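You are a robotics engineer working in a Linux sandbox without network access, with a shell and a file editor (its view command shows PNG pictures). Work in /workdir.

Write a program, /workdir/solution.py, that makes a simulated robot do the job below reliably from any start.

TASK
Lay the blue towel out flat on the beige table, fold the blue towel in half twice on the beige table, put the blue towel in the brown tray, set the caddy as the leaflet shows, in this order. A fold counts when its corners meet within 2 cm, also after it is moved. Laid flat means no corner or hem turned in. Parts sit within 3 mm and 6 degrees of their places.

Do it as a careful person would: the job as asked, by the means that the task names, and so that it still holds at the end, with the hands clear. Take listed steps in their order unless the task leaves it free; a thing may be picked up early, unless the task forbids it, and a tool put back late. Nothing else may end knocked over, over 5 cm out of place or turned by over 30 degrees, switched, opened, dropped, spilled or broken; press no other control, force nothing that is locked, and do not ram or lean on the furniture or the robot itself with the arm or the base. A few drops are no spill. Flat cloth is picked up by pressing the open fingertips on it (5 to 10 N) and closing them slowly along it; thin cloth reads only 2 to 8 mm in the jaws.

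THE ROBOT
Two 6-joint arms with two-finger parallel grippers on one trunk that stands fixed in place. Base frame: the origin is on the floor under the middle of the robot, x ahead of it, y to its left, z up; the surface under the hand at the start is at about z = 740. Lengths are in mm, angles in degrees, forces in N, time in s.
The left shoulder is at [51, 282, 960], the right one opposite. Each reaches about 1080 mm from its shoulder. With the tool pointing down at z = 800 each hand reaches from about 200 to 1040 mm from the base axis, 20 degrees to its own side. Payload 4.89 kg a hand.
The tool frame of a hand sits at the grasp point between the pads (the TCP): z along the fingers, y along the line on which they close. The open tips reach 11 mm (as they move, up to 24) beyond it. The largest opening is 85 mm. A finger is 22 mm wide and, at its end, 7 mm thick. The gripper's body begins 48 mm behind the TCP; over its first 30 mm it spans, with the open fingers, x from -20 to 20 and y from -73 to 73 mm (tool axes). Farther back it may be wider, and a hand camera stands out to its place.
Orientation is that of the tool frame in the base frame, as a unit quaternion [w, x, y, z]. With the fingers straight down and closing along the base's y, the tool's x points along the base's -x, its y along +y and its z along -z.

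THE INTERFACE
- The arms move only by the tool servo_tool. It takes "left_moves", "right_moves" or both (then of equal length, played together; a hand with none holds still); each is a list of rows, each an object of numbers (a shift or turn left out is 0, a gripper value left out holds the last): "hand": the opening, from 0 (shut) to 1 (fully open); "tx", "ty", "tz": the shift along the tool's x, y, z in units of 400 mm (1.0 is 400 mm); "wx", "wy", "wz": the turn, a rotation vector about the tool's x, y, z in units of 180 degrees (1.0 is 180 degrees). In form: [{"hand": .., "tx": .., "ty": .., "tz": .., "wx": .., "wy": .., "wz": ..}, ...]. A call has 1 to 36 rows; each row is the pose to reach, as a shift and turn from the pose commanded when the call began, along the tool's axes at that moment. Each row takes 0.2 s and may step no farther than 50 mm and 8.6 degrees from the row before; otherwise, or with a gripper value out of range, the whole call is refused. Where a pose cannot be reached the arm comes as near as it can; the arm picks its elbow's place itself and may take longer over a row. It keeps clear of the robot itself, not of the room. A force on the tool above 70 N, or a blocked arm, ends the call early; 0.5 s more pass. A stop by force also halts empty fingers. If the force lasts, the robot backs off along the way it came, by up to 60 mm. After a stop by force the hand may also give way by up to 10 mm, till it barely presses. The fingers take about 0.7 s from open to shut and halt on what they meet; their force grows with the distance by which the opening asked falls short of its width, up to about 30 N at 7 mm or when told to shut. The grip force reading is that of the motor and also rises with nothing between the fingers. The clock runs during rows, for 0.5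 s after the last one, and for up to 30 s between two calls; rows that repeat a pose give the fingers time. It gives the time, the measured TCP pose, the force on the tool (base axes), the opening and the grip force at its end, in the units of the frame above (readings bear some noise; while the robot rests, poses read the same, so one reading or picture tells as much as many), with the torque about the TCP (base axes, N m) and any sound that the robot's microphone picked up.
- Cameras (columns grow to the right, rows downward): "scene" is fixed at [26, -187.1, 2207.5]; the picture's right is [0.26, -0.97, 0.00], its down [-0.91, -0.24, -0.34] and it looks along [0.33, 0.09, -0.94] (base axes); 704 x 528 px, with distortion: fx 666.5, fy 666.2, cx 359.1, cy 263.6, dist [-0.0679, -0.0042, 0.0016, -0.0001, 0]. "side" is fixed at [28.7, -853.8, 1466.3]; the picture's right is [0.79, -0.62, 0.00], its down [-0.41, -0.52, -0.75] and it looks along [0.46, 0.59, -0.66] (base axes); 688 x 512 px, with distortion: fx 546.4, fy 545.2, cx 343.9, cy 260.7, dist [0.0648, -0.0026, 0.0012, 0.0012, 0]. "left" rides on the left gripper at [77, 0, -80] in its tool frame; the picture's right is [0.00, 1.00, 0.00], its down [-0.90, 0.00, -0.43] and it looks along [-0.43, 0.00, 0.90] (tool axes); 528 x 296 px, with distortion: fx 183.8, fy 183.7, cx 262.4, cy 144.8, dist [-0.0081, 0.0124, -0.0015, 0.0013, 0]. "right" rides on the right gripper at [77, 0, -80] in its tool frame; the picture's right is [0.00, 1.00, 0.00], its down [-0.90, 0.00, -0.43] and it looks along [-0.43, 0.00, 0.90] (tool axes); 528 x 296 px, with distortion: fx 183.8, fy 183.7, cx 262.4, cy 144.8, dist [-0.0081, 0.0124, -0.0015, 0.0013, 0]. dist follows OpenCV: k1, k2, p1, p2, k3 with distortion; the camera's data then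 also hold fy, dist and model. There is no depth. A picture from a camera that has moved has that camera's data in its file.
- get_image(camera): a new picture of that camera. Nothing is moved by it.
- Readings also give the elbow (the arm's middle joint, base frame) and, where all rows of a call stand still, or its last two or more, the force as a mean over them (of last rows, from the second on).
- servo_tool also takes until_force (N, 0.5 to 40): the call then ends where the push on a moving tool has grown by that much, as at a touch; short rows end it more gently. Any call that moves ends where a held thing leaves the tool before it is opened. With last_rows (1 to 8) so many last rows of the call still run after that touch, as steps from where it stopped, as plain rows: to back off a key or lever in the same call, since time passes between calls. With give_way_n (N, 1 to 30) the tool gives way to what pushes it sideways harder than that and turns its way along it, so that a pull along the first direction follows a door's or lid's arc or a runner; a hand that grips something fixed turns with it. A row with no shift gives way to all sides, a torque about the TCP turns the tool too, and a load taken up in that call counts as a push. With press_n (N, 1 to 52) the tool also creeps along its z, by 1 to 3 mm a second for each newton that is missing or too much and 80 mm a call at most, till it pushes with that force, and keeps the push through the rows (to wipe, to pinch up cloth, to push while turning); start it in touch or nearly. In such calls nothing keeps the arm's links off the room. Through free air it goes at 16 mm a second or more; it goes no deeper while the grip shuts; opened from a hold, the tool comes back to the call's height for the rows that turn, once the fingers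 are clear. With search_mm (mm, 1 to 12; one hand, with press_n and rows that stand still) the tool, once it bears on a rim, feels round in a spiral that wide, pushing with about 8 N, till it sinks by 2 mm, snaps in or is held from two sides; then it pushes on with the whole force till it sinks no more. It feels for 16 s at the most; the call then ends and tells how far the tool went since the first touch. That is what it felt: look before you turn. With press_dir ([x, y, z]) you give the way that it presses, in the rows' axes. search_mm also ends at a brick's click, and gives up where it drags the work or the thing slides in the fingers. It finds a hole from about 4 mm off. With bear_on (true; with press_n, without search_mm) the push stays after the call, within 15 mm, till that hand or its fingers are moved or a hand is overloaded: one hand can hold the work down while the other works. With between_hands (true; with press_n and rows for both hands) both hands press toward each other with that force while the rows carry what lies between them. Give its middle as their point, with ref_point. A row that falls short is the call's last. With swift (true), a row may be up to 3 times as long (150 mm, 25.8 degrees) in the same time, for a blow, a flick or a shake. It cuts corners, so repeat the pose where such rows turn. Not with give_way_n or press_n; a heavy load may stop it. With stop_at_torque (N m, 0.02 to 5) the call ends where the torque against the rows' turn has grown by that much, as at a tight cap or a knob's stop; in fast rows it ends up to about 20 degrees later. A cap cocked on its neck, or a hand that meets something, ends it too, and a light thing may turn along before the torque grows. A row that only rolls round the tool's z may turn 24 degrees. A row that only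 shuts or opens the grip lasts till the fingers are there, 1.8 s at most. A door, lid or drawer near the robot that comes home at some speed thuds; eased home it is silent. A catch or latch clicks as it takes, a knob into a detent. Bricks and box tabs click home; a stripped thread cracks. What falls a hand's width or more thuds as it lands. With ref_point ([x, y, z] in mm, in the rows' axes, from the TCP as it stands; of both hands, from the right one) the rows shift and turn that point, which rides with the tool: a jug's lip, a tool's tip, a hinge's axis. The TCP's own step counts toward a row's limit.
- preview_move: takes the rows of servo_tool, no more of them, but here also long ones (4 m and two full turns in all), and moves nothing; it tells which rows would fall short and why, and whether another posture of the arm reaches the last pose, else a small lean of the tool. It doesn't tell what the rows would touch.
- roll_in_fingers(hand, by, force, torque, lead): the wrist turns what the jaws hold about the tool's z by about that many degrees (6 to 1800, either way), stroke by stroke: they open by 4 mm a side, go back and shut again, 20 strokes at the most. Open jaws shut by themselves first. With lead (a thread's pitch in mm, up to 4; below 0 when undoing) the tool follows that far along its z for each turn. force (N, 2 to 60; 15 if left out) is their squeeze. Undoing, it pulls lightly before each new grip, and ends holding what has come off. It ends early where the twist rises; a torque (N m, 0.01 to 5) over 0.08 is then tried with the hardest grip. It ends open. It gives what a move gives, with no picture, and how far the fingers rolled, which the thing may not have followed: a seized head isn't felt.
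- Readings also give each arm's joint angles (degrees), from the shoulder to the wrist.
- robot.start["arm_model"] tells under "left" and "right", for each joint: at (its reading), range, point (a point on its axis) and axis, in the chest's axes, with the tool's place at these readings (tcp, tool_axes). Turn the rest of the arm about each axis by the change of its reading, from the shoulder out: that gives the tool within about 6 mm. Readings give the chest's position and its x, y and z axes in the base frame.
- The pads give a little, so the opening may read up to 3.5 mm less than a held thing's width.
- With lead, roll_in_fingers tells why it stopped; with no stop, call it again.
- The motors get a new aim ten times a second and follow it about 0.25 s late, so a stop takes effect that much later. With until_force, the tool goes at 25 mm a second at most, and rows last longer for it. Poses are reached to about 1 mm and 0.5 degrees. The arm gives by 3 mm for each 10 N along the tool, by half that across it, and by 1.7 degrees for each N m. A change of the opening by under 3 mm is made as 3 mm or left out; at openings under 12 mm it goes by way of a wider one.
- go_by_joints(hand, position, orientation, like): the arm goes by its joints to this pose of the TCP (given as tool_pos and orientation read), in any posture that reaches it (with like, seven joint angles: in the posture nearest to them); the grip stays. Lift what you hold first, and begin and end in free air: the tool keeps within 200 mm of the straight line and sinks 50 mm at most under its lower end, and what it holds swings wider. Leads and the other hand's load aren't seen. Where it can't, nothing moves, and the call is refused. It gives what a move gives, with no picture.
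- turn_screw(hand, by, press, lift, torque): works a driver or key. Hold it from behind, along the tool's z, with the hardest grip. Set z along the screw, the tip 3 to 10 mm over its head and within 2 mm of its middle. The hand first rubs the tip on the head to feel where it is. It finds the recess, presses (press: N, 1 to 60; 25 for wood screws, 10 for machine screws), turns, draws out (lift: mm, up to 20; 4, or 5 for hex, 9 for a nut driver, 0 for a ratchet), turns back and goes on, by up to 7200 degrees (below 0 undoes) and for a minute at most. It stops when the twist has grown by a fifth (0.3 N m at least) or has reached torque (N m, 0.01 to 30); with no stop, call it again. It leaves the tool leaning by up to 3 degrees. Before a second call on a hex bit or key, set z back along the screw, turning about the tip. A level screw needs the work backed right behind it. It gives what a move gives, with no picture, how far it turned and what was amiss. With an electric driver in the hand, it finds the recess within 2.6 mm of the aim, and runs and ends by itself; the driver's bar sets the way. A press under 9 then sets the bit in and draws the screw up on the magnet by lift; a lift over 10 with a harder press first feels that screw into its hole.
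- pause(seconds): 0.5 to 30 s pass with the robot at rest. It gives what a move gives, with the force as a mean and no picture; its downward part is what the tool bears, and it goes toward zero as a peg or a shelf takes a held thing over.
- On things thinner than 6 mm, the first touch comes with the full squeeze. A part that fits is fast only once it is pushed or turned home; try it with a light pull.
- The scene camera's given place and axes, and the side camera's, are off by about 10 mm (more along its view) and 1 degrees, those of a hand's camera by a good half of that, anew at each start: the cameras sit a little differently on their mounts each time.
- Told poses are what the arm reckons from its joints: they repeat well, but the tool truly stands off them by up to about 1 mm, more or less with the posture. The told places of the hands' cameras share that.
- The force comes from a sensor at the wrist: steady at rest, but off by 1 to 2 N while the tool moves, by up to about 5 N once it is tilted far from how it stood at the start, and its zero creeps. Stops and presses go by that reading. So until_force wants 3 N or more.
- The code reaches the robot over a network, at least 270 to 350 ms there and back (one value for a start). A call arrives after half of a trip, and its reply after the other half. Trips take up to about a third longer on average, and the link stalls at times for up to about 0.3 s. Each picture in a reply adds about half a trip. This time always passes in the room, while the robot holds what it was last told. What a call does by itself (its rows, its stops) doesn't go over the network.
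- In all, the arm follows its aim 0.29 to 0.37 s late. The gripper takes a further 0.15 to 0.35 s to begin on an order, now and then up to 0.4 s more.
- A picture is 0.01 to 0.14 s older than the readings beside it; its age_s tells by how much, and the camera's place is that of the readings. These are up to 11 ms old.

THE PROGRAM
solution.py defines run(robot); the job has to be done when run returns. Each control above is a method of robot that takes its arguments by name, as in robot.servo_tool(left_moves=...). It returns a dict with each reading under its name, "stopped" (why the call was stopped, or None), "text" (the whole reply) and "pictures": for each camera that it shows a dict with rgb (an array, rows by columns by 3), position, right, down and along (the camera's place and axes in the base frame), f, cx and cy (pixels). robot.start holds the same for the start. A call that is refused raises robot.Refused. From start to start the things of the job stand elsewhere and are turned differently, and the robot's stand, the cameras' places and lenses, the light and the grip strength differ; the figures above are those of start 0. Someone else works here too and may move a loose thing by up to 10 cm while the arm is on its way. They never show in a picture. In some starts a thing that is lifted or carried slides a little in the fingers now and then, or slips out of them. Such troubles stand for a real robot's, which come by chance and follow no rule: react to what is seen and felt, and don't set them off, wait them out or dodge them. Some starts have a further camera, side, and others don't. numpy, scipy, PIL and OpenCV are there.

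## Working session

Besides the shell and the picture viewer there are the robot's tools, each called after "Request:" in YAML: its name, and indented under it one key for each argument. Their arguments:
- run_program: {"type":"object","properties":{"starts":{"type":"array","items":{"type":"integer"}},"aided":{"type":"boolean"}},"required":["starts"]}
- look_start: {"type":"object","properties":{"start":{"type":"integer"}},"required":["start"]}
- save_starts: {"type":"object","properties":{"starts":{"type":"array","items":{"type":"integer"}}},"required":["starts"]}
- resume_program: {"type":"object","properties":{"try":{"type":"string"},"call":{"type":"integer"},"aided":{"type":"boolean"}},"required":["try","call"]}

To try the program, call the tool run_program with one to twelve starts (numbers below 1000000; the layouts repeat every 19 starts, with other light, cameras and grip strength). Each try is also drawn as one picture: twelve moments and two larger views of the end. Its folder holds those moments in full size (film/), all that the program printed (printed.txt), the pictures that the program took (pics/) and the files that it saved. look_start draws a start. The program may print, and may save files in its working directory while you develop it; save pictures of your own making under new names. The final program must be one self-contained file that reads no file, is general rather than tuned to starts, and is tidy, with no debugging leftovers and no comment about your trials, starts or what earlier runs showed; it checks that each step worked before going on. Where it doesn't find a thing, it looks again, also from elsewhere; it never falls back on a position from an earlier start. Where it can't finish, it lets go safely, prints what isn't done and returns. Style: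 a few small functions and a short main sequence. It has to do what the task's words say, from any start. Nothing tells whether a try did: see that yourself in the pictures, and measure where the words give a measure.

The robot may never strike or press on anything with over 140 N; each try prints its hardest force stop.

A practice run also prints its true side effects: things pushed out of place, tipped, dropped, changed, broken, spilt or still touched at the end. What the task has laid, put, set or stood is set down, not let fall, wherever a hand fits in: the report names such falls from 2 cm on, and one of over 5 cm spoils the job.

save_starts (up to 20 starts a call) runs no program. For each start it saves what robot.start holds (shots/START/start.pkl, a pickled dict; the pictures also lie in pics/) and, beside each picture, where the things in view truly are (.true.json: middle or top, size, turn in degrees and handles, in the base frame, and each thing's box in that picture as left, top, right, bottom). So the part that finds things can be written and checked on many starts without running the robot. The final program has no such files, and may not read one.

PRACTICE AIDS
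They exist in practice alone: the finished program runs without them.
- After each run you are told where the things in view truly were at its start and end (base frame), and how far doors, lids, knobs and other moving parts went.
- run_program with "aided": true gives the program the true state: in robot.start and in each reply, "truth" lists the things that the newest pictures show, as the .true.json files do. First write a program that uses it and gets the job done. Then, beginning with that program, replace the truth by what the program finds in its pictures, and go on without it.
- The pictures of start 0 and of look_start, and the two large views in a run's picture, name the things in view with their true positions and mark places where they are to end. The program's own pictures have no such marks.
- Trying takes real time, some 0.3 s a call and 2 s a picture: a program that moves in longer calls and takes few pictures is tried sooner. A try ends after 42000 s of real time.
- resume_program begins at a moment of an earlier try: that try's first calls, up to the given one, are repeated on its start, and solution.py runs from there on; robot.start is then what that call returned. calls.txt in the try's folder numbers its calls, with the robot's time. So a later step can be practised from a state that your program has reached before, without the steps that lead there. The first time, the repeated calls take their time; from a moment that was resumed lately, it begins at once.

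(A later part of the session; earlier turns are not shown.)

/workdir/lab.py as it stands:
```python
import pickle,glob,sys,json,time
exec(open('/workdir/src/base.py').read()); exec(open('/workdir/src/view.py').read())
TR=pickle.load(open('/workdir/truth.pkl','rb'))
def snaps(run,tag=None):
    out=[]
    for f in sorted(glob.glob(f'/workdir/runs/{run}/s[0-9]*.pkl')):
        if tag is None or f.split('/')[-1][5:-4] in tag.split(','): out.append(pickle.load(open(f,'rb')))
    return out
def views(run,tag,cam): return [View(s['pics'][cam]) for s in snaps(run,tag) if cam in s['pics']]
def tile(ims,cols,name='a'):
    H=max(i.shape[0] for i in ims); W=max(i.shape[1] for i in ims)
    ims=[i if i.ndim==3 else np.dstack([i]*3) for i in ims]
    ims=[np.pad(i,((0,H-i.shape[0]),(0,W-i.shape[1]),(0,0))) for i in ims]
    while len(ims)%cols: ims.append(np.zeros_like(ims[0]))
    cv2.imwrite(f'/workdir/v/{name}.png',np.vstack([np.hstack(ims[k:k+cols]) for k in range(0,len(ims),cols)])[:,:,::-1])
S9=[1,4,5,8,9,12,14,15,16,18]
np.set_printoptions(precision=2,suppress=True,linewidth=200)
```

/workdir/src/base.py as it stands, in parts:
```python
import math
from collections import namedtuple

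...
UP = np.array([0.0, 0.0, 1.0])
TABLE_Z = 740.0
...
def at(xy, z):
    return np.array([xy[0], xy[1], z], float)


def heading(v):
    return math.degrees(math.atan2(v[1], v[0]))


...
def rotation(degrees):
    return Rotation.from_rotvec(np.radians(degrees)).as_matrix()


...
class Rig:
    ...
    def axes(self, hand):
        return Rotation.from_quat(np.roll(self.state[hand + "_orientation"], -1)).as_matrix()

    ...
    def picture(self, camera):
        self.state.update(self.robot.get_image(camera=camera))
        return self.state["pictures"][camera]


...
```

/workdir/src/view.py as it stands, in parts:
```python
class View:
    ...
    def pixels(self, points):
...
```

```bash
cd /workdir && python3 - <<'E'
import pickle
TR=pickle.load(open('truth.pkl','rb'))
for k,T in TR.items():
    c=T['beige table']['top']
    T['basin caddy']={'centre':[c[0]-40,c[1]+365,749],'yaw':-90}
    T['towel tray']={'centre':[c[0]-160,c[1]-380,757],'yaw':-90}
pickle.dump(TR,open('truth.pkl','wb'))
E
cat > t.py <<'E'
from lab import *
def col(v,p,r=2):
    x,y=v.pixels(np.array(p,float)).round().astype(int)
    if not(r<=x<v.rgb.shape[1]-r and r<=y<v.rgb.shape[0]-r): return np.full(3,np.nan)
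    return np.median(v.rgb[y-r:y+r+1,x-r:x+r+1].reshape(-1,3),0)+2
ch=lambda c: np.array([np.log(c[0]/c[1]),np.log(c[2]/c[1]),np.log(c[1])])
R={}
for k in S9:
    T=TR[k]; c=np.array(T['beige table']['top']); s=''
    for cam,tag in (('scene','start'),('right','cal'),('left','cal')):
        v=views(f'009_start{k}',tag,cam)[0]
        t=np.nanmedian([ch(col(v,c+(du,dv,0))) for du in(-60,20) for dv in (-200,-240,240)],0); R.setdefault('table'+cam,[]).append(t)
    for n,z,d in (('tooth mug',790,(-28,0)),('bud jar',770,(-24,0)),('jar lid',750,(-15,0)),('guest soap dish',748,(0,0)),('pink guest soap',764,(0,0)),('basin caddy',758,(0,25)),('blue towel',770,(0,0))):
        vs=views(f'009_start{k}',n.split()[-1],'left') or [v]
        v1=vs[0]; rgb=v1.rgb.reshape(-1,3)+2.; q=np.c_[np.log(rgb[:,0]/rgb[:,1]),np.log(rgb[:,2]/rgb[:,1]),np.log(rgb[:,1])]
        t1=np.median(q[np.linalg.norm(q[:,:2]-t[:2],axis=1)<0.05],0)
        R.setdefault(n,[]).append(ch(col(v1,[*(np.array(T[n]['centre'][:2])+d),z]))-t1)
for n,r in R.items(): print(n,np.nanmin(r,0),np.nanmedian(r,0),np.nanmax(r,0))
ims=[]
for k in (5,8,12,14):
    for v in (views(f'009_start{k}','cal','left')[0],views(f'009_start{k}','cal','right')[0]):
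        f=cv2.GaussianBlur(v.rgb.astype(np.float32),(0,0),0.8)+2
        ims+= [v.rgb,np.clip(128+300*np.log(f[...,0]/f[...,1]),0,255).astype(np.uint8),np.clip(180+300*np.log(f[...,2]/f[...,1]),0,255).astype(np.uint8)]
tile([cv2.resize(i,None,fx=.62,fy=.62,interpolation=cv2.INTER_AREA) for i in ims],6)
E
python3 t.py
```

```text
tablescene [ 0.03 -0.29  4.6 ] [ 0.11 -0.23  4.78] [ 0.16 -0.16  4.91]
tableright [ 0.05 -0.3   4.57] [ 0.13 -0.26  4.69] [ 0.22 -0.18  4.96]
tableleft [ 0.07 -0.3   4.47] [ 0.11 -0.24  4.72] [ 0.15 -0.21  4.95]
tooth mug [-0.06  0.08 -0.11] [-0.05  0.09  0.08] [-0.03  0.11  0.16]
bud jar [-0.29  0.04 -0.58] [-0.25  0.12 -0.46] [-0.11  0.14 -0.33]
jar lid [ 0.21 -0.19 -0.85] [ 0.24 -0.16 -0.78] [ 0.26 -0.13 -0.53]
guest soap dish [-0.09  0.13  0.14] [-0.07  0.15  0.23] [-0.07  0.16  0.29]
pink guest soap [ 0.2   0.22 -0.16] [ 0.22  0.23 -0.04] [ 0.24  0.24 -0.02]
basin caddy [ 0.22 -0.39 -1.31] [ 0.27 -0.2  -1.19] [ 0.33 -0.14 -0.76]
blue towel [-0.62  0.49 -1.18] [-0.5   0.56 -0.59] [-0.4   0.61 -0.41]
```

View /workdir/v/a.png

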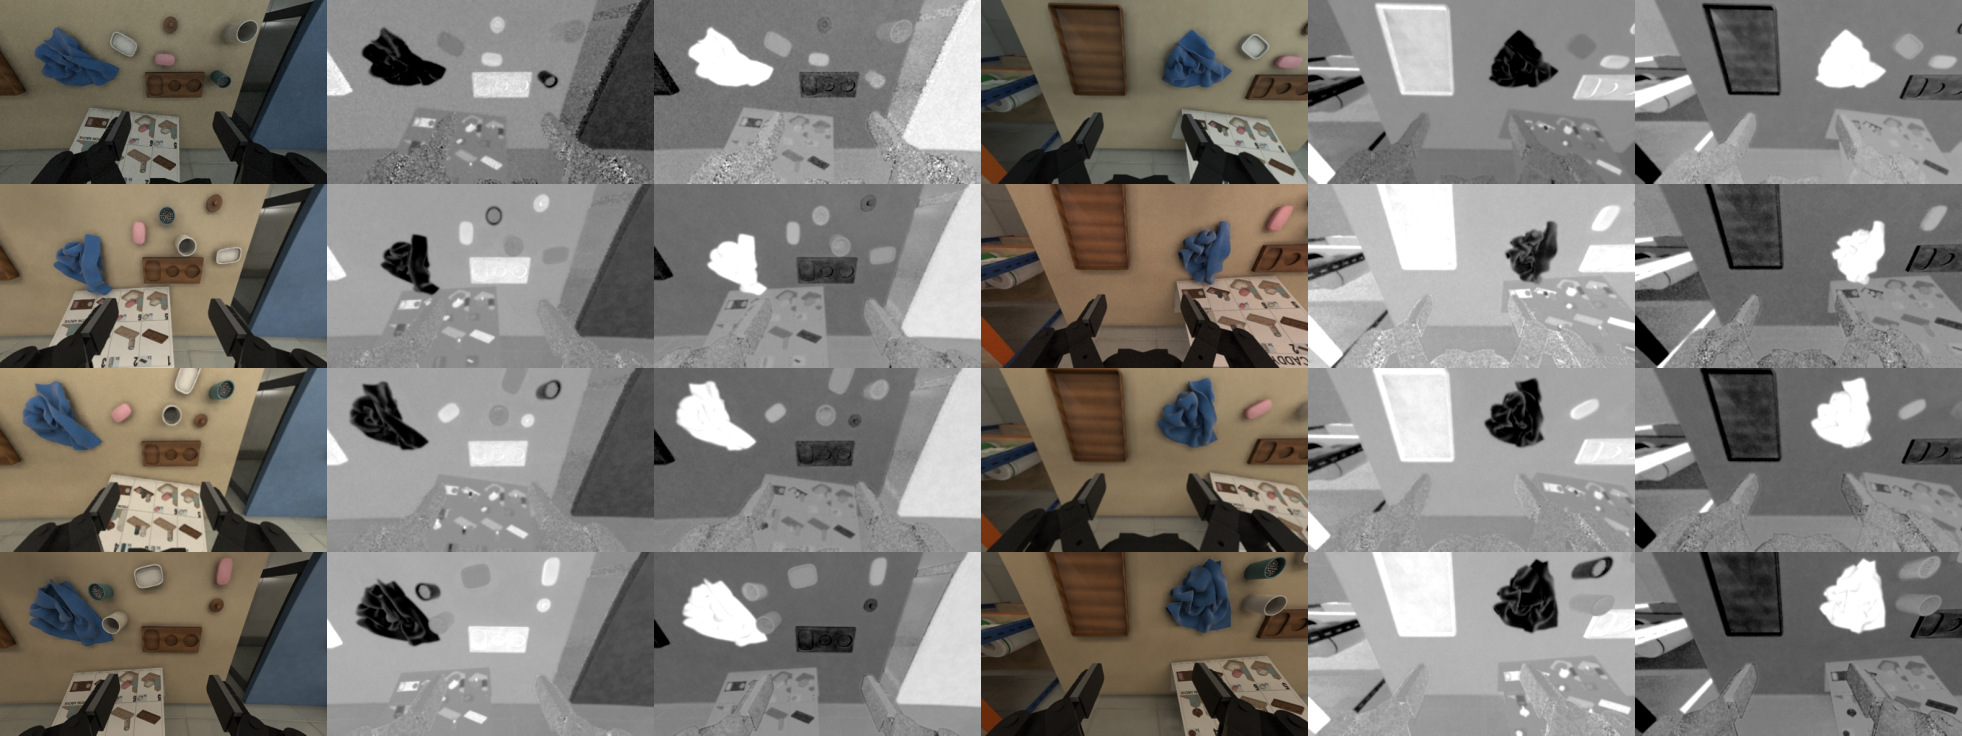

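```bash
cd /workdir && cp src/view.py src/view_old.py && cat > src/view.py <<'E'


# ---------------------------------------------------------------- pictures

# Colours as log(red / green) and log(blue / green), counted from the table's own beige.
TINTS = [("beige", 0, 0), ("white", -0.055, 0.10), ("white", -0.09, 0.19), ("teal", -0.24, 0.11), ("teal", -0.45, 0.16),
         ("brown", 0.21, -0.14), ("pink", 0.18, 0.19), ("blue", -0.30, 0.40), ("blue", -0.55, 0.58)]


def paint(rgb):
    """A mask for each colour of the job's things."""
    light = np.log(cv2.GaussianBlur(rgb.astype(np.float32), (0, 0), 0.8) + 2)
    tint = light[..., ::2] - light[..., 1:2]
    weight = np.exp(-(((tint - (0.12, -0.26)) / (0.14, 0.10)) ** 2).sum(-1) + light[..., 1])
    counts = np.histogram2d(*tint.reshape(-1, 2).T, 100, [(-0.5, 0.5)] * 2, weights=weight.ravel())[0]
    peak = np.array(np.unravel_index(ndimage.gaussian_filter(counts, 1).argmax(), counts.shape)) / 100 - 0.495
    table = np.abs(tint - peak).max(-1) < 0.03
    tint -= tint[table].mean(0)
    nearest = np.argmin([(tint[..., 0] - a) ** 2 + (tint[..., 1] - b) ** 2 for _, a, b in TINTS], 0)
    shade = light.max(-1) - np.median(light[table].max(-1))
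    masks = {name: np.isin(nearest, [k for k, t in enumerate(TINTS) if t[0] == name]) for name, _, _ in TINTS}
    return {name: mask & (shade > (-0.9 if name in ("beige", "white", "pink") else -1.7)) for name, mask in masks.items()}


class Chart:
    """A level square of the room as a picture: rows run along x, columns along y."""

    def __init__(self, centre, half, step):
        self.corner, self.step = np.asarray(centre[:2], float) - half, step
        self.grid = self.place(np.moveaxis(np.indices((int(2 * half / step) + 1,) * 2), 0, -1))

    def place(self, cells):
        return self.corner + np.asarray(cells) * self.step

    def cell(self, places):
        return (np.asarray(places)[..., :2] - self.corner) / self.step

    def read(self, image, places):
        return sample(image, self.cell(places)[..., ::-1])

    def outline(self, mask):
        rims = cv2.findContours(mask.astype(np.uint8), cv2.RETR_EXTERNAL, cv2.CHAIN_APPROX_NONE)[0]
        return self.place(max(rims, key=len)[:, 0, ::-1])


def sample(image, pixels):
    pixels = np.asarray(pixels, np.float32)
    flat = pixels.reshape(-1, *pixels.shape[-2:]) if pixels.ndim > 1 else pixels.reshape(1, 1, 2)
    values = cv2.remap(np.asarray(image, np.float32), flat[..., 0], flat[..., 1], cv2.INTER_LINEAR)
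    return values.reshape(pixels.shape[:-1] + image.shape[2:])


class View:
    """A picture with its camera, to go between pixels and the base frame."""

    def __init__(self, picture):
        self.rgb = picture["rgb"]
        self.masks = paint(self.rgb)
        self.origin = np.array(picture["position"], float)
        self.axes = Rotation.from_matrix(np.array([picture[k] for k in ("right", "down", "along")]).T).as_matrix()
        self.lens = np.array([[picture["f"], 0, picture["cx"]], [0, picture.get("fy", picture["f"]), picture["cy"]], [0, 0, 1.0]])
        self.dist = np.array(picture.get("dist", np.zeros(5)), float)

    def mounted(self, error):
        """This view with the camera shifted (mm) and turned (degrees) along its own axes."""
        view = copy.copy(self)
        view.origin, view.axes = self.origin + self.axes @ error[:3], self.axes @ rotation(error[3:])
        return view

    def pixels(self, points):
        q = (np.asarray(points, float) - self.origin) @ self.axes
        depth = np.maximum(q[..., 2], 1e-3)
        x, y = np.clip(q[..., 0] / depth, -1.8, 1.8), np.clip(q[..., 1] / depth, -1.8, 1.8)
        k1, k2, p1, p2, k3 = self.dist
        r2 = x * x + y * y
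        radial = 1 + r2 * (k1 + r2 * (k2 + r2 * k3))
        u = x * radial + 2 * p1 * x * y + p2 * (r2 + 2 * x * x)
        v = y * radial + p1 * (r2 + 2 * y * y) + 2 * p2 * x * y
        return np.stack([u, v], -1) * np.diag(self.lens)[:2] + self.lens[:2, 2]

    def rays(self, pixels):
        flat = cv2.undistortPoints(np.asarray(pixels, float).reshape(-1, 1, 2), self.lens, self.dist)[:, 0]
        rays = np.c_[flat, np.ones(len(flat))] @ self.axes.T
        return rays / np.linalg.norm(rays, axis=1, keepdims=True)

    def on_level(self, pixels, z):
        rays = self.rays(pixels)
        return (self.origin + rays * ((z - self.origin[2]) / np.minimum(rays[:, 2:], -0.01)))[:, :2]

    def plan(self, image, chart, z):
        """What this image shows of the chart's places at height z."""
        return sample(image, self.pixels(lifted(chart.grid, z)))
E
python3 - <<'E'
import re
s=open('/workdir/src/base.py').read()
s=s.replace("import math\n","import copy\nimport itertools\nimport math\n")
s=s.replace('''def heading(v):''','''def lifted(places, z):
    return np.concatenate([places, np.full_like(places[..., :1], z)], -1)


def heading(v):''')
open('/workdir/src/base.py','w').write(s)
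E
cat >> lab.py <<'E'
COL={'beige':(200,180,120),'white':(255,255,255),'teal':(0,200,150),'brown':(130,60,0),'pink':(255,100,200),'blue':(0,60,255)}
def painted(v):
    o=np.zeros_like(v.rgb)
    for n,c in COL.items(): o[v.masks[n]]=c
    return o
E
cat > t.py <<'E'
from lab import *
ims=[]
for k in (1,5,8,12,14,16):
    r=f'009_start{k}'
    for v in (views(r,'start','scene')[0],views(r,'cal','left')[0],views(r,'cal','right')[3],views(r,'mug','left')[0],views(r,'jar','left')[0]):
        ims+= [cv2.resize(painted(v),(396,222),interpolation=cv2.INTER_AREA)]
tile(ims,5)
E
python3 t.py
```

```text
(no output)
```

View /workdir/v/a.png

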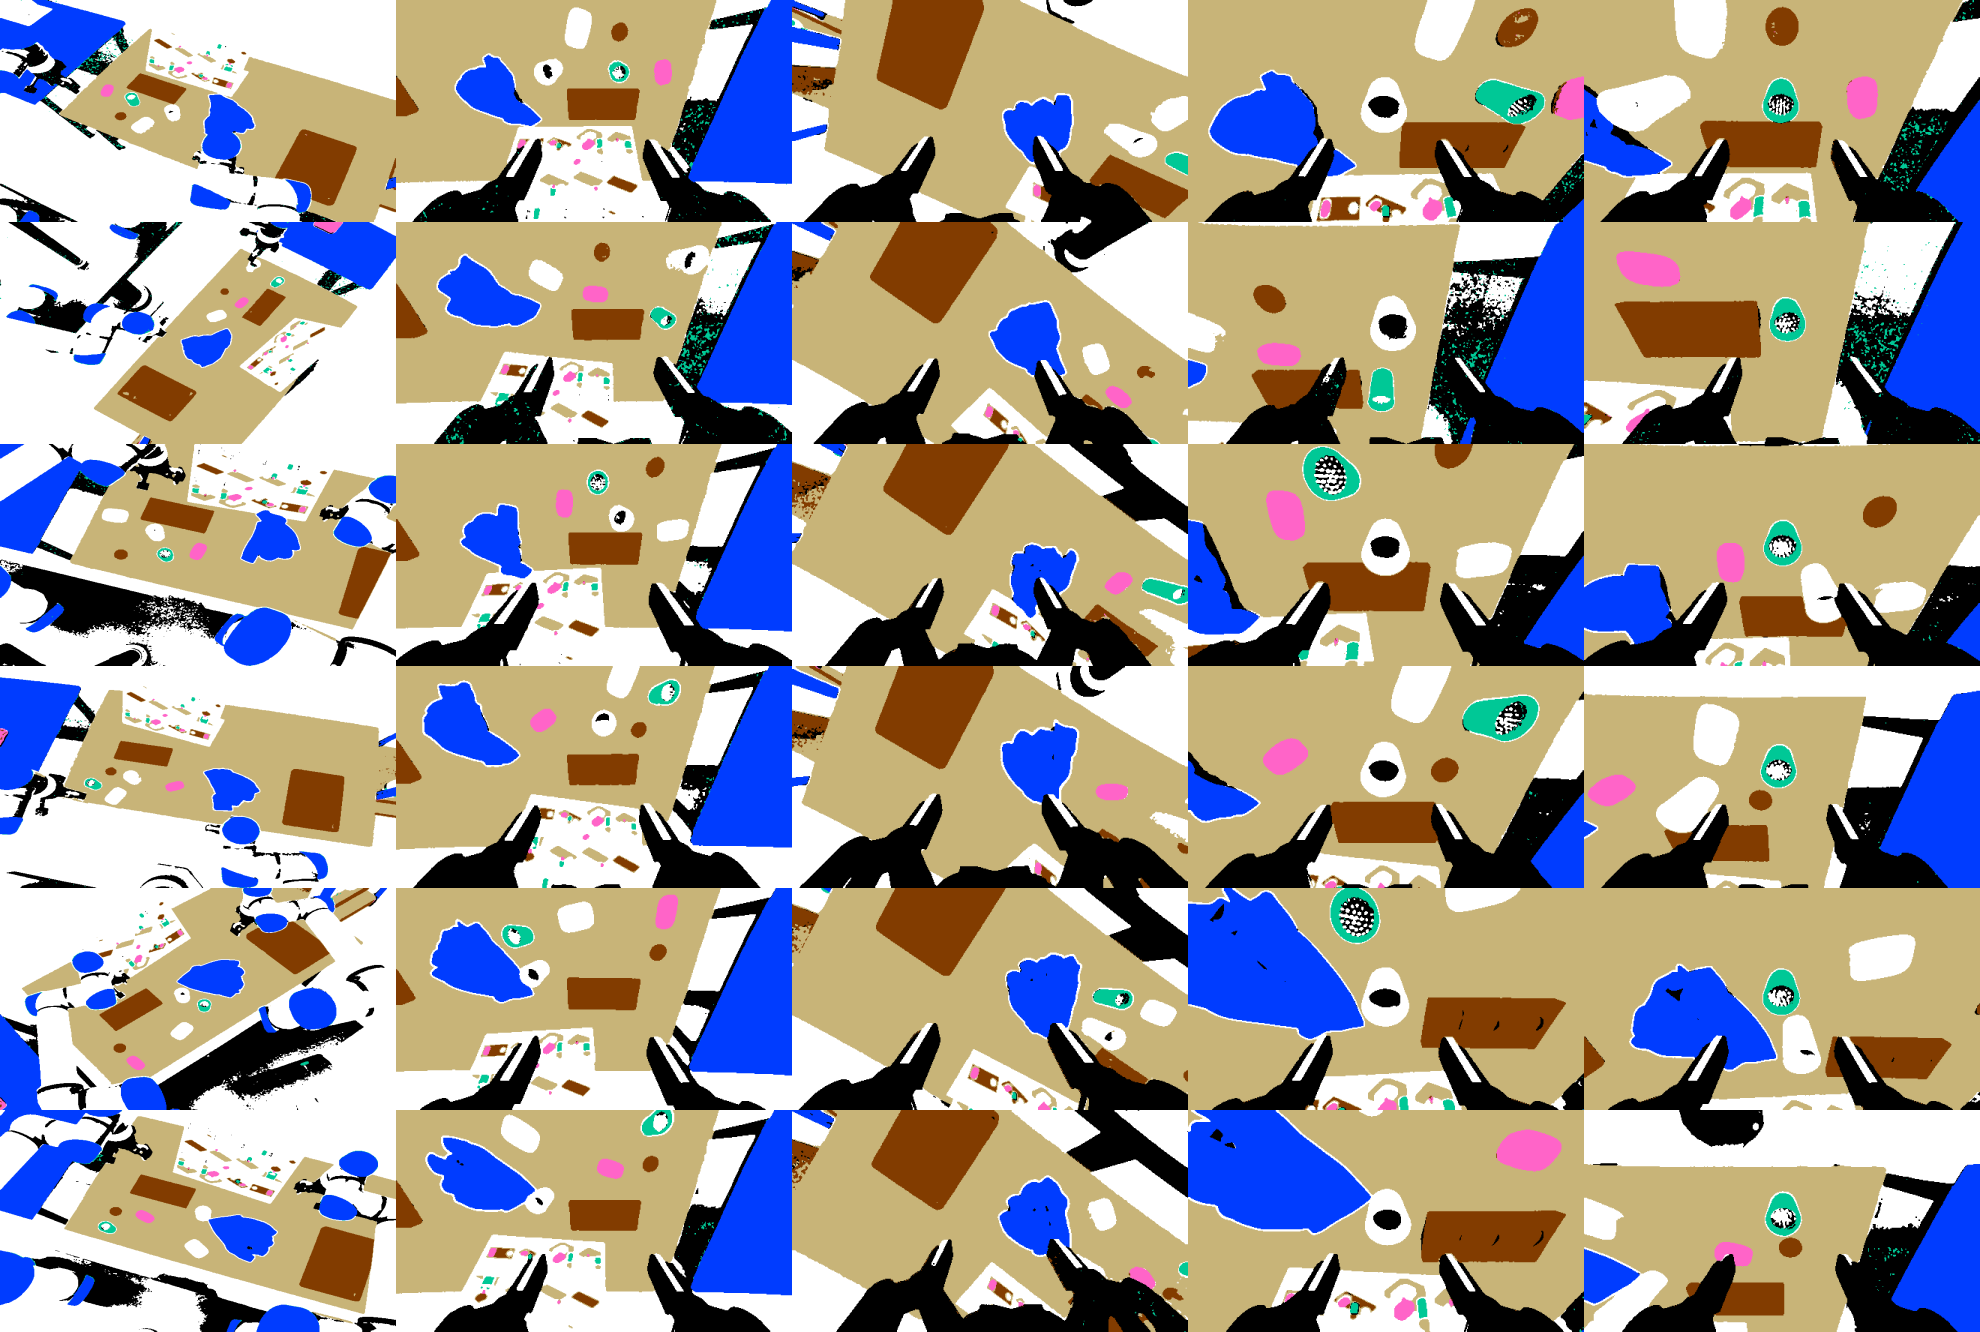

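```bash
cd /workdir && cat > src/calib.py <<'E'


def shared_points(first, second, chart):
    """The pixels in two views of spots on or near the table that both show."""
    plans, seen = [], []
    for view in (first, second):
        grey = np.log(view.rgb.astype(np.float32).sum(-1) + 20)
        detail = cv2.GaussianBlur(grey, (0, 0), 0.7) - cv2.GaussianBlur(grey, (0, 0), 8)
        plans.append(np.clip(128 + 200 * view.plan(detail, chart, TABLE_Z + 10), 0, 255).astype(np.uint8))
        seen.append(view.plan(view.clear(), chart, TABLE_Z + 10) > 0.99)
    both = cv2.erode((seen[0] & seen[1]).astype(np.uint8), np.ones((15, 15)))
    spots = cv2.goodFeaturesToTrack(plans[0], 200, 0.02, 7, mask=both, blockSize=7)
    if spots is None:
        return np.zeros((2, 0, 2))
    there = cv2.calcOpticalFlowPyrLK(*plans, spots, None, winSize=(15, 15), maxLevel=2)[0]
    back = cv2.calcOpticalFlowPyrLK(*plans[::-1], there, None, winSize=(15, 15), maxLevel=2)[0]
    good = (np.linalg.norm(back - spots, axis=2) < 0.5)[:, 0]
    return [view.pixels(lifted(chart.place(cells[good, 0, ::-1]), TABLE_Z + 10)) for view, cells in ((first, spots), (second, there))]


def mount_error(views, chart):
    """How a hand camera truly sits: the shift and turn with which the rays to shared spots meet."""
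    pairs = [(a, b, *shared_points(a, b, chart)) for a, b in itertools.combinations(views, 2)]

    def gaps(error):
        found = [error / (6, 6, 6, 0.6, 0.6, 0.6) * 0.3]
        for a, b, here, there in pairs:
            if len(here):
                a, b = a.mounted(error), b.mounted(error)
                normal = np.cross(a.rays(here), b.rays(there))
                found.append(normal @ (b.origin - a.origin) / np.linalg.norm(normal, axis=1))
        return np.concatenate(found)

    error = np.zeros(6)
    for scale in (3, 0.6):
        error = optimize.least_squares(gaps, error, loss="cauchy", f_scale=scale, x_scale=(1, 1, 1, 0.1, 0.1, 0.1)).x
    mount_error.info = (len(gaps(error)), np.median(abs(gaps(error))))
    return error
E
cat > src/shapes.py <<'E'


# ---------------------------------------------------------------- rigid things

def ring(length, width, radius, z):
    """A rounded rectangle at height z, its length along x."""
    angles = np.radians(np.arange(4)[:, None] * 90 + np.linspace(0, 90, 9))
    corners = np.array([(1, 1), (-1, 1), (-1, -1), (1, -1)])[:, None] * (length / 2 - radius, width / 2 - radius)
    return lifted((corners + radius * np.stack([np.cos(angles), np.sin(angles)], -1)).reshape(-1, 2), z)


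class Shape:
    """A thing's colour and its hull, as rings (length, width, corner radius, height) above its foot."""

    def __init__(self, name, colour, *rings):
        self.name, self.colour = name, colour
        self.points = np.concatenate([ring(*r) for r in rings])
        self.length, self.width, _, self.height = np.max(rings, 0)
        self.round = self.length == self.width


MUG = Shape("mug", "white", (56, 56, 28, 0), (56, 56, 28, 88))
JAR = Shape("bud jar", "teal", (48, 48, 24, 0), (48, 48, 24, 70))
LID = Shape("jar lid", "brown", (48, 48, 24, 5), (48, 48, 24, 11), (14, 14, 7, 29))
DISH = Shape("soap dish", "white", (88, 58, 16, 0), (88, 58, 16, 22))
SOAP = Shape("soap", "pink", (63, 33, 12, 0), (73, 43, 15, 6), (73, 43, 15, 18), (63, 33, 12, 24))
CADDY = Shape("caddy", "brown", (234, 110, 1, 0), (234, 110, 1, 18))
TRAY = Shape("tray", "brown", (310, 220, 14, 0), (310, 220, 14, 35))


def outline_match(view, mask, shape, pose, foot, gap):
    """How well the thing's outline at pose (x, y, turn) parts its colour from the rest: 1 at best."""
    points = shape.points @ rotation(UP * pose[2]).T + at(pose, foot)
    hull = cv2.convexHull(view.pixels(points).astype(np.float32), clockwise=False)[:, 0]
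    run = np.r_[0, np.cumsum(np.linalg.norm(np.roll(hull, -1, 0) - hull, axis=1))]
    rim = np.stack([np.interp(np.linspace(0, run[-1], 120, endpoint=False), run[:-1], c, period=run[-1]) for c in hull.T], -1)
    step = np.roll(rim, -1, 0) - np.roll(rim, 1, 0)
    out = gap * step[:, ::-1] * (1, -1) / (np.linalg.norm(step, axis=1, keepdims=True) + 1e-9)
    return float(np.mean(sample(mask, rim - out) - sample(mask, rim + out)))


def fit(views, shape, guess, foot):
    pose = np.array(guess, float)
    for gap in (5, 2.5):
        masks = [cv2.GaussianBlur(v.masks[shape.colour].astype(np.float32), (0, 0), gap * 0.6) for v in views]
        def cost(p):
            return -np.mean([outline_match(v, m, shape, p, foot, gap) for v, m in zip(views, masks)])
        best = optimize.minimize(cost, pose, method="Nelder-Mead", options={"initial_simplex": pose + np.r_[[[0, 0, 0]], np.eye(3) * gap * 1.5], "xatol": 0.05, "fatol": 1e-4})
        pose = best.x
    return pose, -best.fun
E
cat >> src/view.py <<'E'

    def clear(self):
        """The part of a hand camera's picture that the fingers leave free."""
        free = np.zeros(self.rgb.shape[:2], np.float32)
        free[2:175, 2:-2] = free[175:280, 215:-215] = 1
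        return free
E
sed -i "s#exec(open('/workdir/src/view.py').read())#exec(open('/workdir/src/view.py').read()); exec(open('/workdir/src/calib.py').read()); exec(open('/workdir/src/shapes.py').read())#" lab.py
cat > t.py <<'E'
from lab import *
ERR={}
for k in S9:
    r=f'009_start{k}'; T=TR[k]; c=np.array(T['beige table']['top'][:2])
    for h,q,sh,nm in (('left',(-100,250),CADDY,'basin caddy'),('right',(-100,-100),TRAY,'towel tray')):
        t0=time.time(); vs=views(r,'cal',h); e=mount_error(vs,Chart(c+q,450,2.0)); ERR[k,h]=e
        p=np.array(T[nm]['centre'][:2])
        res=[fit([v.mounted(e)],sh,[*p,90 if h=='left' else 0],740) for v in (views(r,'caddy',h) if h=='left' else vs[:4])]
        print(k,h[0],e,'n %d med %.2f'%mount_error.info,'%.1fs'%(time.time()-t0),*[(a[:2]-p).round(1) for a,s in res])
pickle.dump(ERR,open('err9.pkl','wb'))
E
python3 t.py
```

```text
1 l [ 0.55 -2.6   3.11  0.03  0.15  0.14] n 640 med 0.52 1.4s [-0.4  0.3] [ 0.4 -0.9] [0.4 1.5]
1 r [ 4.01 -6.18  3.75 -0.56  0.08  0.71] n 219 med 0.85 1.2s [2.7 7.8] [1.9 2. ] [2.5 1.7] [-7.3  1. ]
4 l [ 9.13 -0.55  3.95 -0.36  0.29  0.47] n 485 med 0.55 1.3s [1.1 0.8] [ 1.1 -0.4] [0.7 1.8]
4 r [ 1.07 -1.17  2.55 -0.57  0.22  0.71] n 268 med 1.17 1.2s [-0.6  4.3] [-0.5  0.6] [0.9 0.4] [-5.9  1.7]
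5 l [-7.46  0.46  2.53 -0.06 -0.36 -0.28] n 597 med 0.60 1.3s [-0.7  2.7] [ 0.6 -2.9] [-1.1  1.5]
5 r [ 0.06 -0.38 -7.03  0.19  0.35 -1.39] n 191 med 0.76 1.2s [1.9 1.4] [ 1.  -0.2] [ 1.5 -1. ] [-0.   1.1]
8 l [ 0.73  1.8  12.84  0.84 -0.33 -0.21] n 478 med 0.52 1.3s [0.  3.8] [ 0.5 -1.6] [-0.7  3.2]
8 r [ 0.67 -4.97 -7.7  -0.78 -0.37  0.58] n 182 med 0.99 1.2s [-4.9  4.4] [0.4 1.3] [1.6 0.9] [-4.4  1.6]
9 l [ 6.09 -3.16  9.34 -0.39  0.79  0.37] n 359 med 0.72 1.3s [1.4 4.4] [ 0.7 -3.6] [-1.2  3.3]
9 r [ 2.55 -0.1   2.82  0.04 -0.44  0.21] n 205 med 0.79 1.1s [-0.1  3.8] [2.1 1.2] [2.2 1.2] [-1.   2.3]
12 l [ 5.17 -1.37  0.45  0.07 -0.47  0.83] n 526 med 0.66 1.3s [1.  0.2] [ 0.9 -2.2] [0.8 3.1]
12 r [-3.77  5.01  2.06 -0.21  0.19 -0.23] n 238 med 0.79 1.2s [3.5 1.9] [ 1.9 -1.3] [ 3.3 -1.5] [-1.6 -0.6]
14 l [-1.1  -7.72 10.37  0.17  0.33 -0.32] n 381 med 0.53 1.3s [0.4 3.1] [ 1.  -2.8] [1.  1.7]
14 r [-4.93 -0.6  13.04 -0.92  0.12  0.34] n 199 med 0.93 1.2s [-2.6  4.3] [2.1 0.4] [ 2.8 -0.2] [-1.7  0.7]
15 l [-1.74 -6.42  8.71 -0.29 -0.77  0.02] n 455 med 0.58 1.2s [-0.6 -0.5] [-0.1 -1.6] [-0.3  1.3]
15 r [ 2.94  0.11  0.95 -0.2  -0.02  0.06] n 201 med 1.04 1.2s [-2.9  2.1] [-3.3  0.5] [-2.8  0.6] [-4.3  1. ]
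16 l [-3.93 -5.86  5.2   0.47 -0.02 -0.13] n 384 med 0.78 1.2s [0.7 3.3] [-1.2 -4.6] [-1.6  3.1]
16 r [-12.56   4.7   -6.4    0.06   0.65   0.36] n 236 med 0.95 1.2s [2.2 3.5] [0.7 0.7] [1.4 0.5] [-1.6  2.3]
18 l [ 5.13 -1.21 -0.42  0.23  0.03  0.18] n 375 med 0.60 1.3s [ 0.  -1.3] [-0.2 -2.9] [0.5 1.8]
18 r [3.75 0.55 0.97 0.24 0.25 0.42] n 239 med 0.93 1.2s [0.2 1. ] [-1.  -0.9] [ 0.1 -1.7] [-2.9 -0.5]
```

```bash
cd /workdir && python3 - <<'E'
s=open('src/shapes.py').read()
s=s.replace('''    out = gap * step[:, ::-1] * (1, -1) / (np.linalg.norm(step, axis=1, keepdims=True) + 1e-9)
    return float(np.mean(sample(mask, rim - out) - sample(mask, rim + out)))''','''    out = step[:, ::-1] * (1, -1) / (np.linalg.norm(step, axis=1, keepdims=True) + 1e-9)
    outline_match.rim = rim + out * pose[3]
    return float(np.mean(sample(mask, rim + out * (pose[3] - gap)) - sample(mask, rim + out * (pose[3] + gap))))''')
s=s.replace("pose = np.array(guess, float)","pose = np.array([*guess, 0], float)")
s=s.replace("np.r_[[[0, 0, 0]], np.eye(3) * gap * 1.5]","np.eye(5, 4, -1) * (gap * 1.5, gap * 1.5, gap * 1.5, 1)")
s=s.replace("for gap in (5, 2.5)","for gap in (5, 1.5)").replace("gap * 0.6","gap * 0.7")
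open('src/shapes.py','w').write(s)
E
cat > t.py <<'E'
from lab import *
ERR=pickle.load(open('err9.pkl','rb'))
NM={'mug':('tooth mug',MUG),'jar':('bud jar',JAR),'lid':('jar lid',LID),'dish':('guest soap dish',DISH),'soap':('pink guest soap',SOAP),'caddy':('basin caddy',CADDY)}
ims=[]
for k in S9:
    r=f'009_start{k}'; T=TR[k]; s=''
    for tag,(n,sh) in NM.items():
        for v in views(r,tag,'left'):
            v=v.mounted(ERR[k,'left']); p=np.array(T[n]['centre'][:2]); yaw=T[n]['yaw']+(90 if tag in('dish','soap') else 0)
            a,sc=fit([v],sh,[*p,yaw],740)
            s+=' %s%5.1f%5.1f%s|%.1f'%(tag[0],*(a[:2]-p),'' if sh.round else '%5.1f'%(a[2]-yaw),a[3])
            if k in(9,15):
                outline_match(v,v.masks['pink'],sh,[*a[:3],0],740,1); rim=outline_match.rim; c=rim.mean(0); z=4 if tag!='caddy' else 1.6
                M=np.array([[z,0,200-z*c[0]],[0,z,200-z*c[1]]]); im=cv2.warpAffine(v.rgb,M,(400,400),flags=cv2.INTER_CUBIC)
                for q in (rim-c)*z+200: cv2.circle(im,tuple(q.round().astype(int)),1,(255,0,0),-1)
                ims.append(im)
    print(k,s)
tile(ims,4)
E
python3 t.py
```

```text
1  m -0.9  0.4|-0.7 j -0.4  1.0|-0.9 l -1.4  1.1|-0.4 d -0.0  0.8 -0.7|-0.5 s -0.7  0.5 -0.3|-0.0 c -0.8  0.5 -0.0|-1.6 c  0.5  0.2 -0.3|-1.5 c  0.7  0.1 -0.6|-1.8
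4  m -0.0  1.3|-0.1 j  1.3  1.1|-0.5 l  0.3  1.0|-0.4 d  0.8  0.9 -0.1|0.0 s  0.6  0.3 -0.4|0.3 c  0.8  1.0 -0.1|-1.3 c  1.3  0.4  0.0|-1.2 c  1.1  0.8 -0.3|-1.3
5  m -2.9  0.6|-0.8 j -2.0  0.1|-1.1 l -1.0  0.1|-0.6 d -2.0  0.0  0.4|-0.7 s -0.9 -1.1  0.9|-0.3 c -1.3 -0.0  0.6|-1.9 c  0.7 -1.5  0.7|-2.1 c -0.1 -0.2  0.4|-2.3
8  m -1.5  0.8|-1.1 j -1.1  1.6|-1.3 l -1.2  0.5|-0.6 d -0.0  0.7  0.2|-0.5 s -0.3  1.6  0.2|-0.1 c -0.9  1.0 -0.1|-1.9 c  0.9 -0.3  0.3|-2.1 c  0.7  1.5 -0.1|-2.3
9  m -1.1  0.2|-1.1 j -0.5  0.1|-1.6 l -0.1  0.3|-0.8 d  0.8  0.8  0.5|-1.0 s  0.1 -0.2 -0.0|-0.2 c  0.3  0.0  0.1|-2.5 c  1.2 -1.4  0.2|-2.7 c  1.5  0.9  0.1|-3.1
12  m  0.3  0.9|-0.7 j -0.3  0.6|-1.2 l -0.1 -0.0|-0.5 d  1.1 -0.3 -0.4|-0.3 s  0.2 -0.2 -0.8|-0.1 c  0.3  0.1 -0.5|-1.6 c  0.9 -1.0 -0.4|-1.7 c  0.8  1.6 -0.7|-1.9
14  m -1.6 -0.1|-1.0 j -0.2  0.4|-1.1 l -0.1 -0.8|-0.4 d  0.3 -0.4 -0.5|-0.7 s -0.1 -0.5 -0.5|-0.2 c -0.4 -0.4 -0.3|-1.9 c  1.0 -1.5 -0.3|-1.9 c  1.1  0.2 -0.5|-2.0
15  m -1.2 -0.2|-0.4 j -1.1  0.1|-1.1 l -0.8  0.6|-0.5 d -0.8 -0.8 -1.1|-0.1 s -0.5  0.3 -0.4|0.1 c -1.0 -0.4 -0.6|-1.4 c  0.1 -0.3 -0.4|-1.8 c  0.7 -0.2 -0.6|-2.0
16  m -2.6 -0.5|-1.1 j -0.8 -1.8|-2.1 l -0.4 -1.5|-1.0 d -0.4  0.0  0.3|-0.6 s -0.3 -1.8  1.0|-0.4 c -0.6 -1.0  0.3|-2.5 c  0.4 -2.2  0.3|-2.9 c  1.0 -0.1  0.0|-3.0
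18  m -0.7 -0.4|-1.1 j  0.0 -0.0|-1.4 l -0.4 -1.1|-0.5 d -0.1 -0.6  0.3|-1.0 s -0.8 -0.6 -0.2|-0.2 c -0.6 -0.6 -0.1|-1.6 c -0.0 -1.4 -0.1|-1.8 c  0.8  0.1 -0.2|-2.2
```

View /workdir/v/a.png

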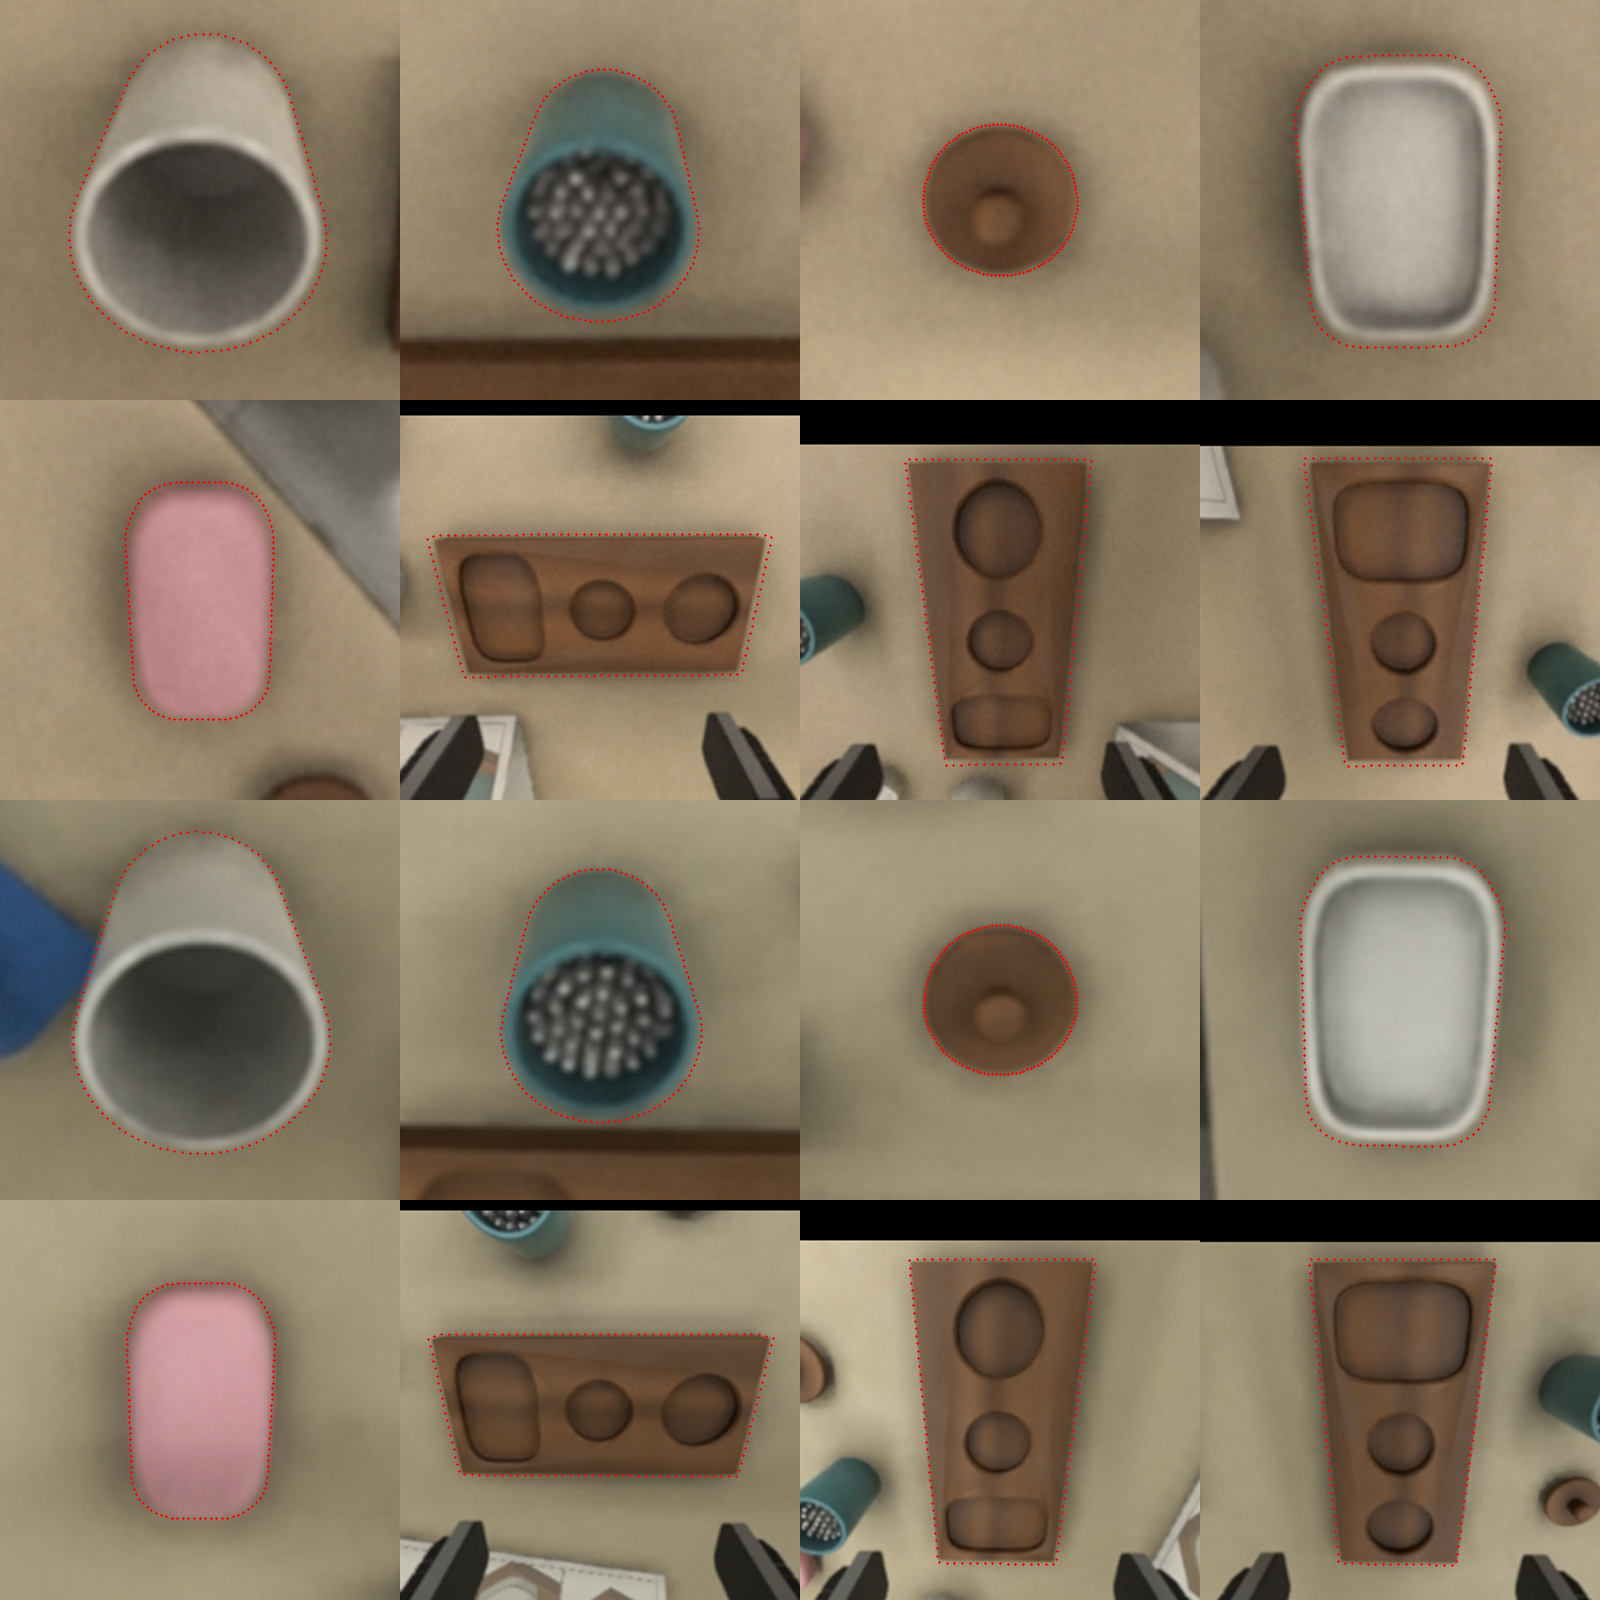

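```bash
cd /workdir && cat > t.py <<'E'
from lab import *
ERR=pickle.load(open('err9.pkl','rb'))
acc=[];ims=[]
for k in (4,1,15,12,18):
    r=f'009_start{k}'; T=TR[k]; p=np.array(T['basin caddy']['centre'][:2])
    for v in views(r,'caddy','left'):
        v=v.mounted(ERR[k,'left']); a,sc=fit([v],CADDY,[*p,90],740)
        ch=Chart((0,0),125,0.25); g=ch.grid[240:761]
        pts=lifted(g[...,::-1]*(1,-1),0)@rotation(UP*a[2]).T+at(a,758)
        acc.append(sample(v.rgb,v.pixels(pts)))
m=np.mean(acc,0); g=m.mean(-1)
im=np.clip(m*1.8,0,255).astype(np.uint8)
tile([im,np.clip(np.mean(acc[0::3],0)*1.8,0,255).astype(np.uint8),np.clip(np.mean(acc[1::3],0)*1.8,0,255).astype(np.uint8),np.clip(np.mean(acc[2::3],0)*1.8,0,255).astype(np.uint8)],2)
from scipy.signal import find_peaks
def edges(p,off):
    d=np.gradient(ndimage.gaussian_filter1d(p,2)); i,_=find_peaks(abs(d),height=0.35); return [(round(j*.25-off,1),round(d[j],1)) for j in i]
print([(float(a),float(b)) for a,b in edges(g[250:271].mean(0),125)])
for x in (-76,-2,72): print(x,[(float(a),float(b)) for a,b in edges(g[:,int((x+125)*4)-10:int((x+125)*4)+11].mean(1),65)])
E
python3 t.py
```

```text
[(-123.8, 0.800000011920929), (-121.8, -0.5), (-119.5, -0.5), (-115.8, -2.0), (-113.5, -1.399999976158142), (-106.5, -1.7999999523162842), (-97.8, 0.8999999761581421), (-53.5, -0.4000000059604645), (-50.0, -0.8999999761581421), (-45.5, 1.7000000476837158), (-26.8, -1.0), (-24.2, -1.2000000476837158), (-18.8, 0.800000011920929), (19.5, -0.8999999761581421), (26.0, 1.600000023841858), (47.5, -0.800000011920929), (51.8, 0.5), (96.2, -1.0), (99.0, -0.8999999761581421), (106.2, 2.0), (107.8, 2.0999999046325684), (115.8, 2.299999952316284), (119.8, 0.4000000059604645), (121.5, 0.4000000059604645), (124.0, -1.100000023841858)]
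-76 [(-60.5, -0.6000000238418579), (-55.5, -2.9000000953674316), (-48.5, -1.2999999523162842), (-45.0, -2.799999952316284), (-42.2, 2.0), (-37.0, 0.6000000238418579), (34.8, -0.5), (38.5, -0.8999999761581421), (40.5, -0.8999999761581421), (43.0, 2.799999952316284), (47.5, -1.0), (53.0, 2.0), (60.2, 0.6000000238418579), (62.8, 0.6000000238418579)]
-2 [(-60.5, -0.6000000238418579), (-55.5, -2.5999999046325684), (-40.5, -0.6000000238418579), (-26.5, -2.9000000953674316), (-22.2, 1.2000000476837158), (-17.5, 0.699999988079071), (-3.0, -0.4000000059604645), (20.0, -0.800000011920929), (23.5, 2.0999999046325684), (38.8, -0.800000011920929), (53.2, 1.7999999523162842), (59.8, 0.699999988079071), (63.0, 0.6000000238418579)]
72 [(-60.5, -0.5), (-55.0, -2.700000047683716), (-30.2, -2.799999952316284), (-26.0, 1.399999976158142), (-21.8, 0.6000000238418579), (-14.0, 0.4000000059604645), (23.8, -0.800000011920929), (27.2, 2.4000000953674316), (53.8, 1.600000023841858), (59.2, 0.6000000238418579), (63.0, 0.699999988079071)]
```

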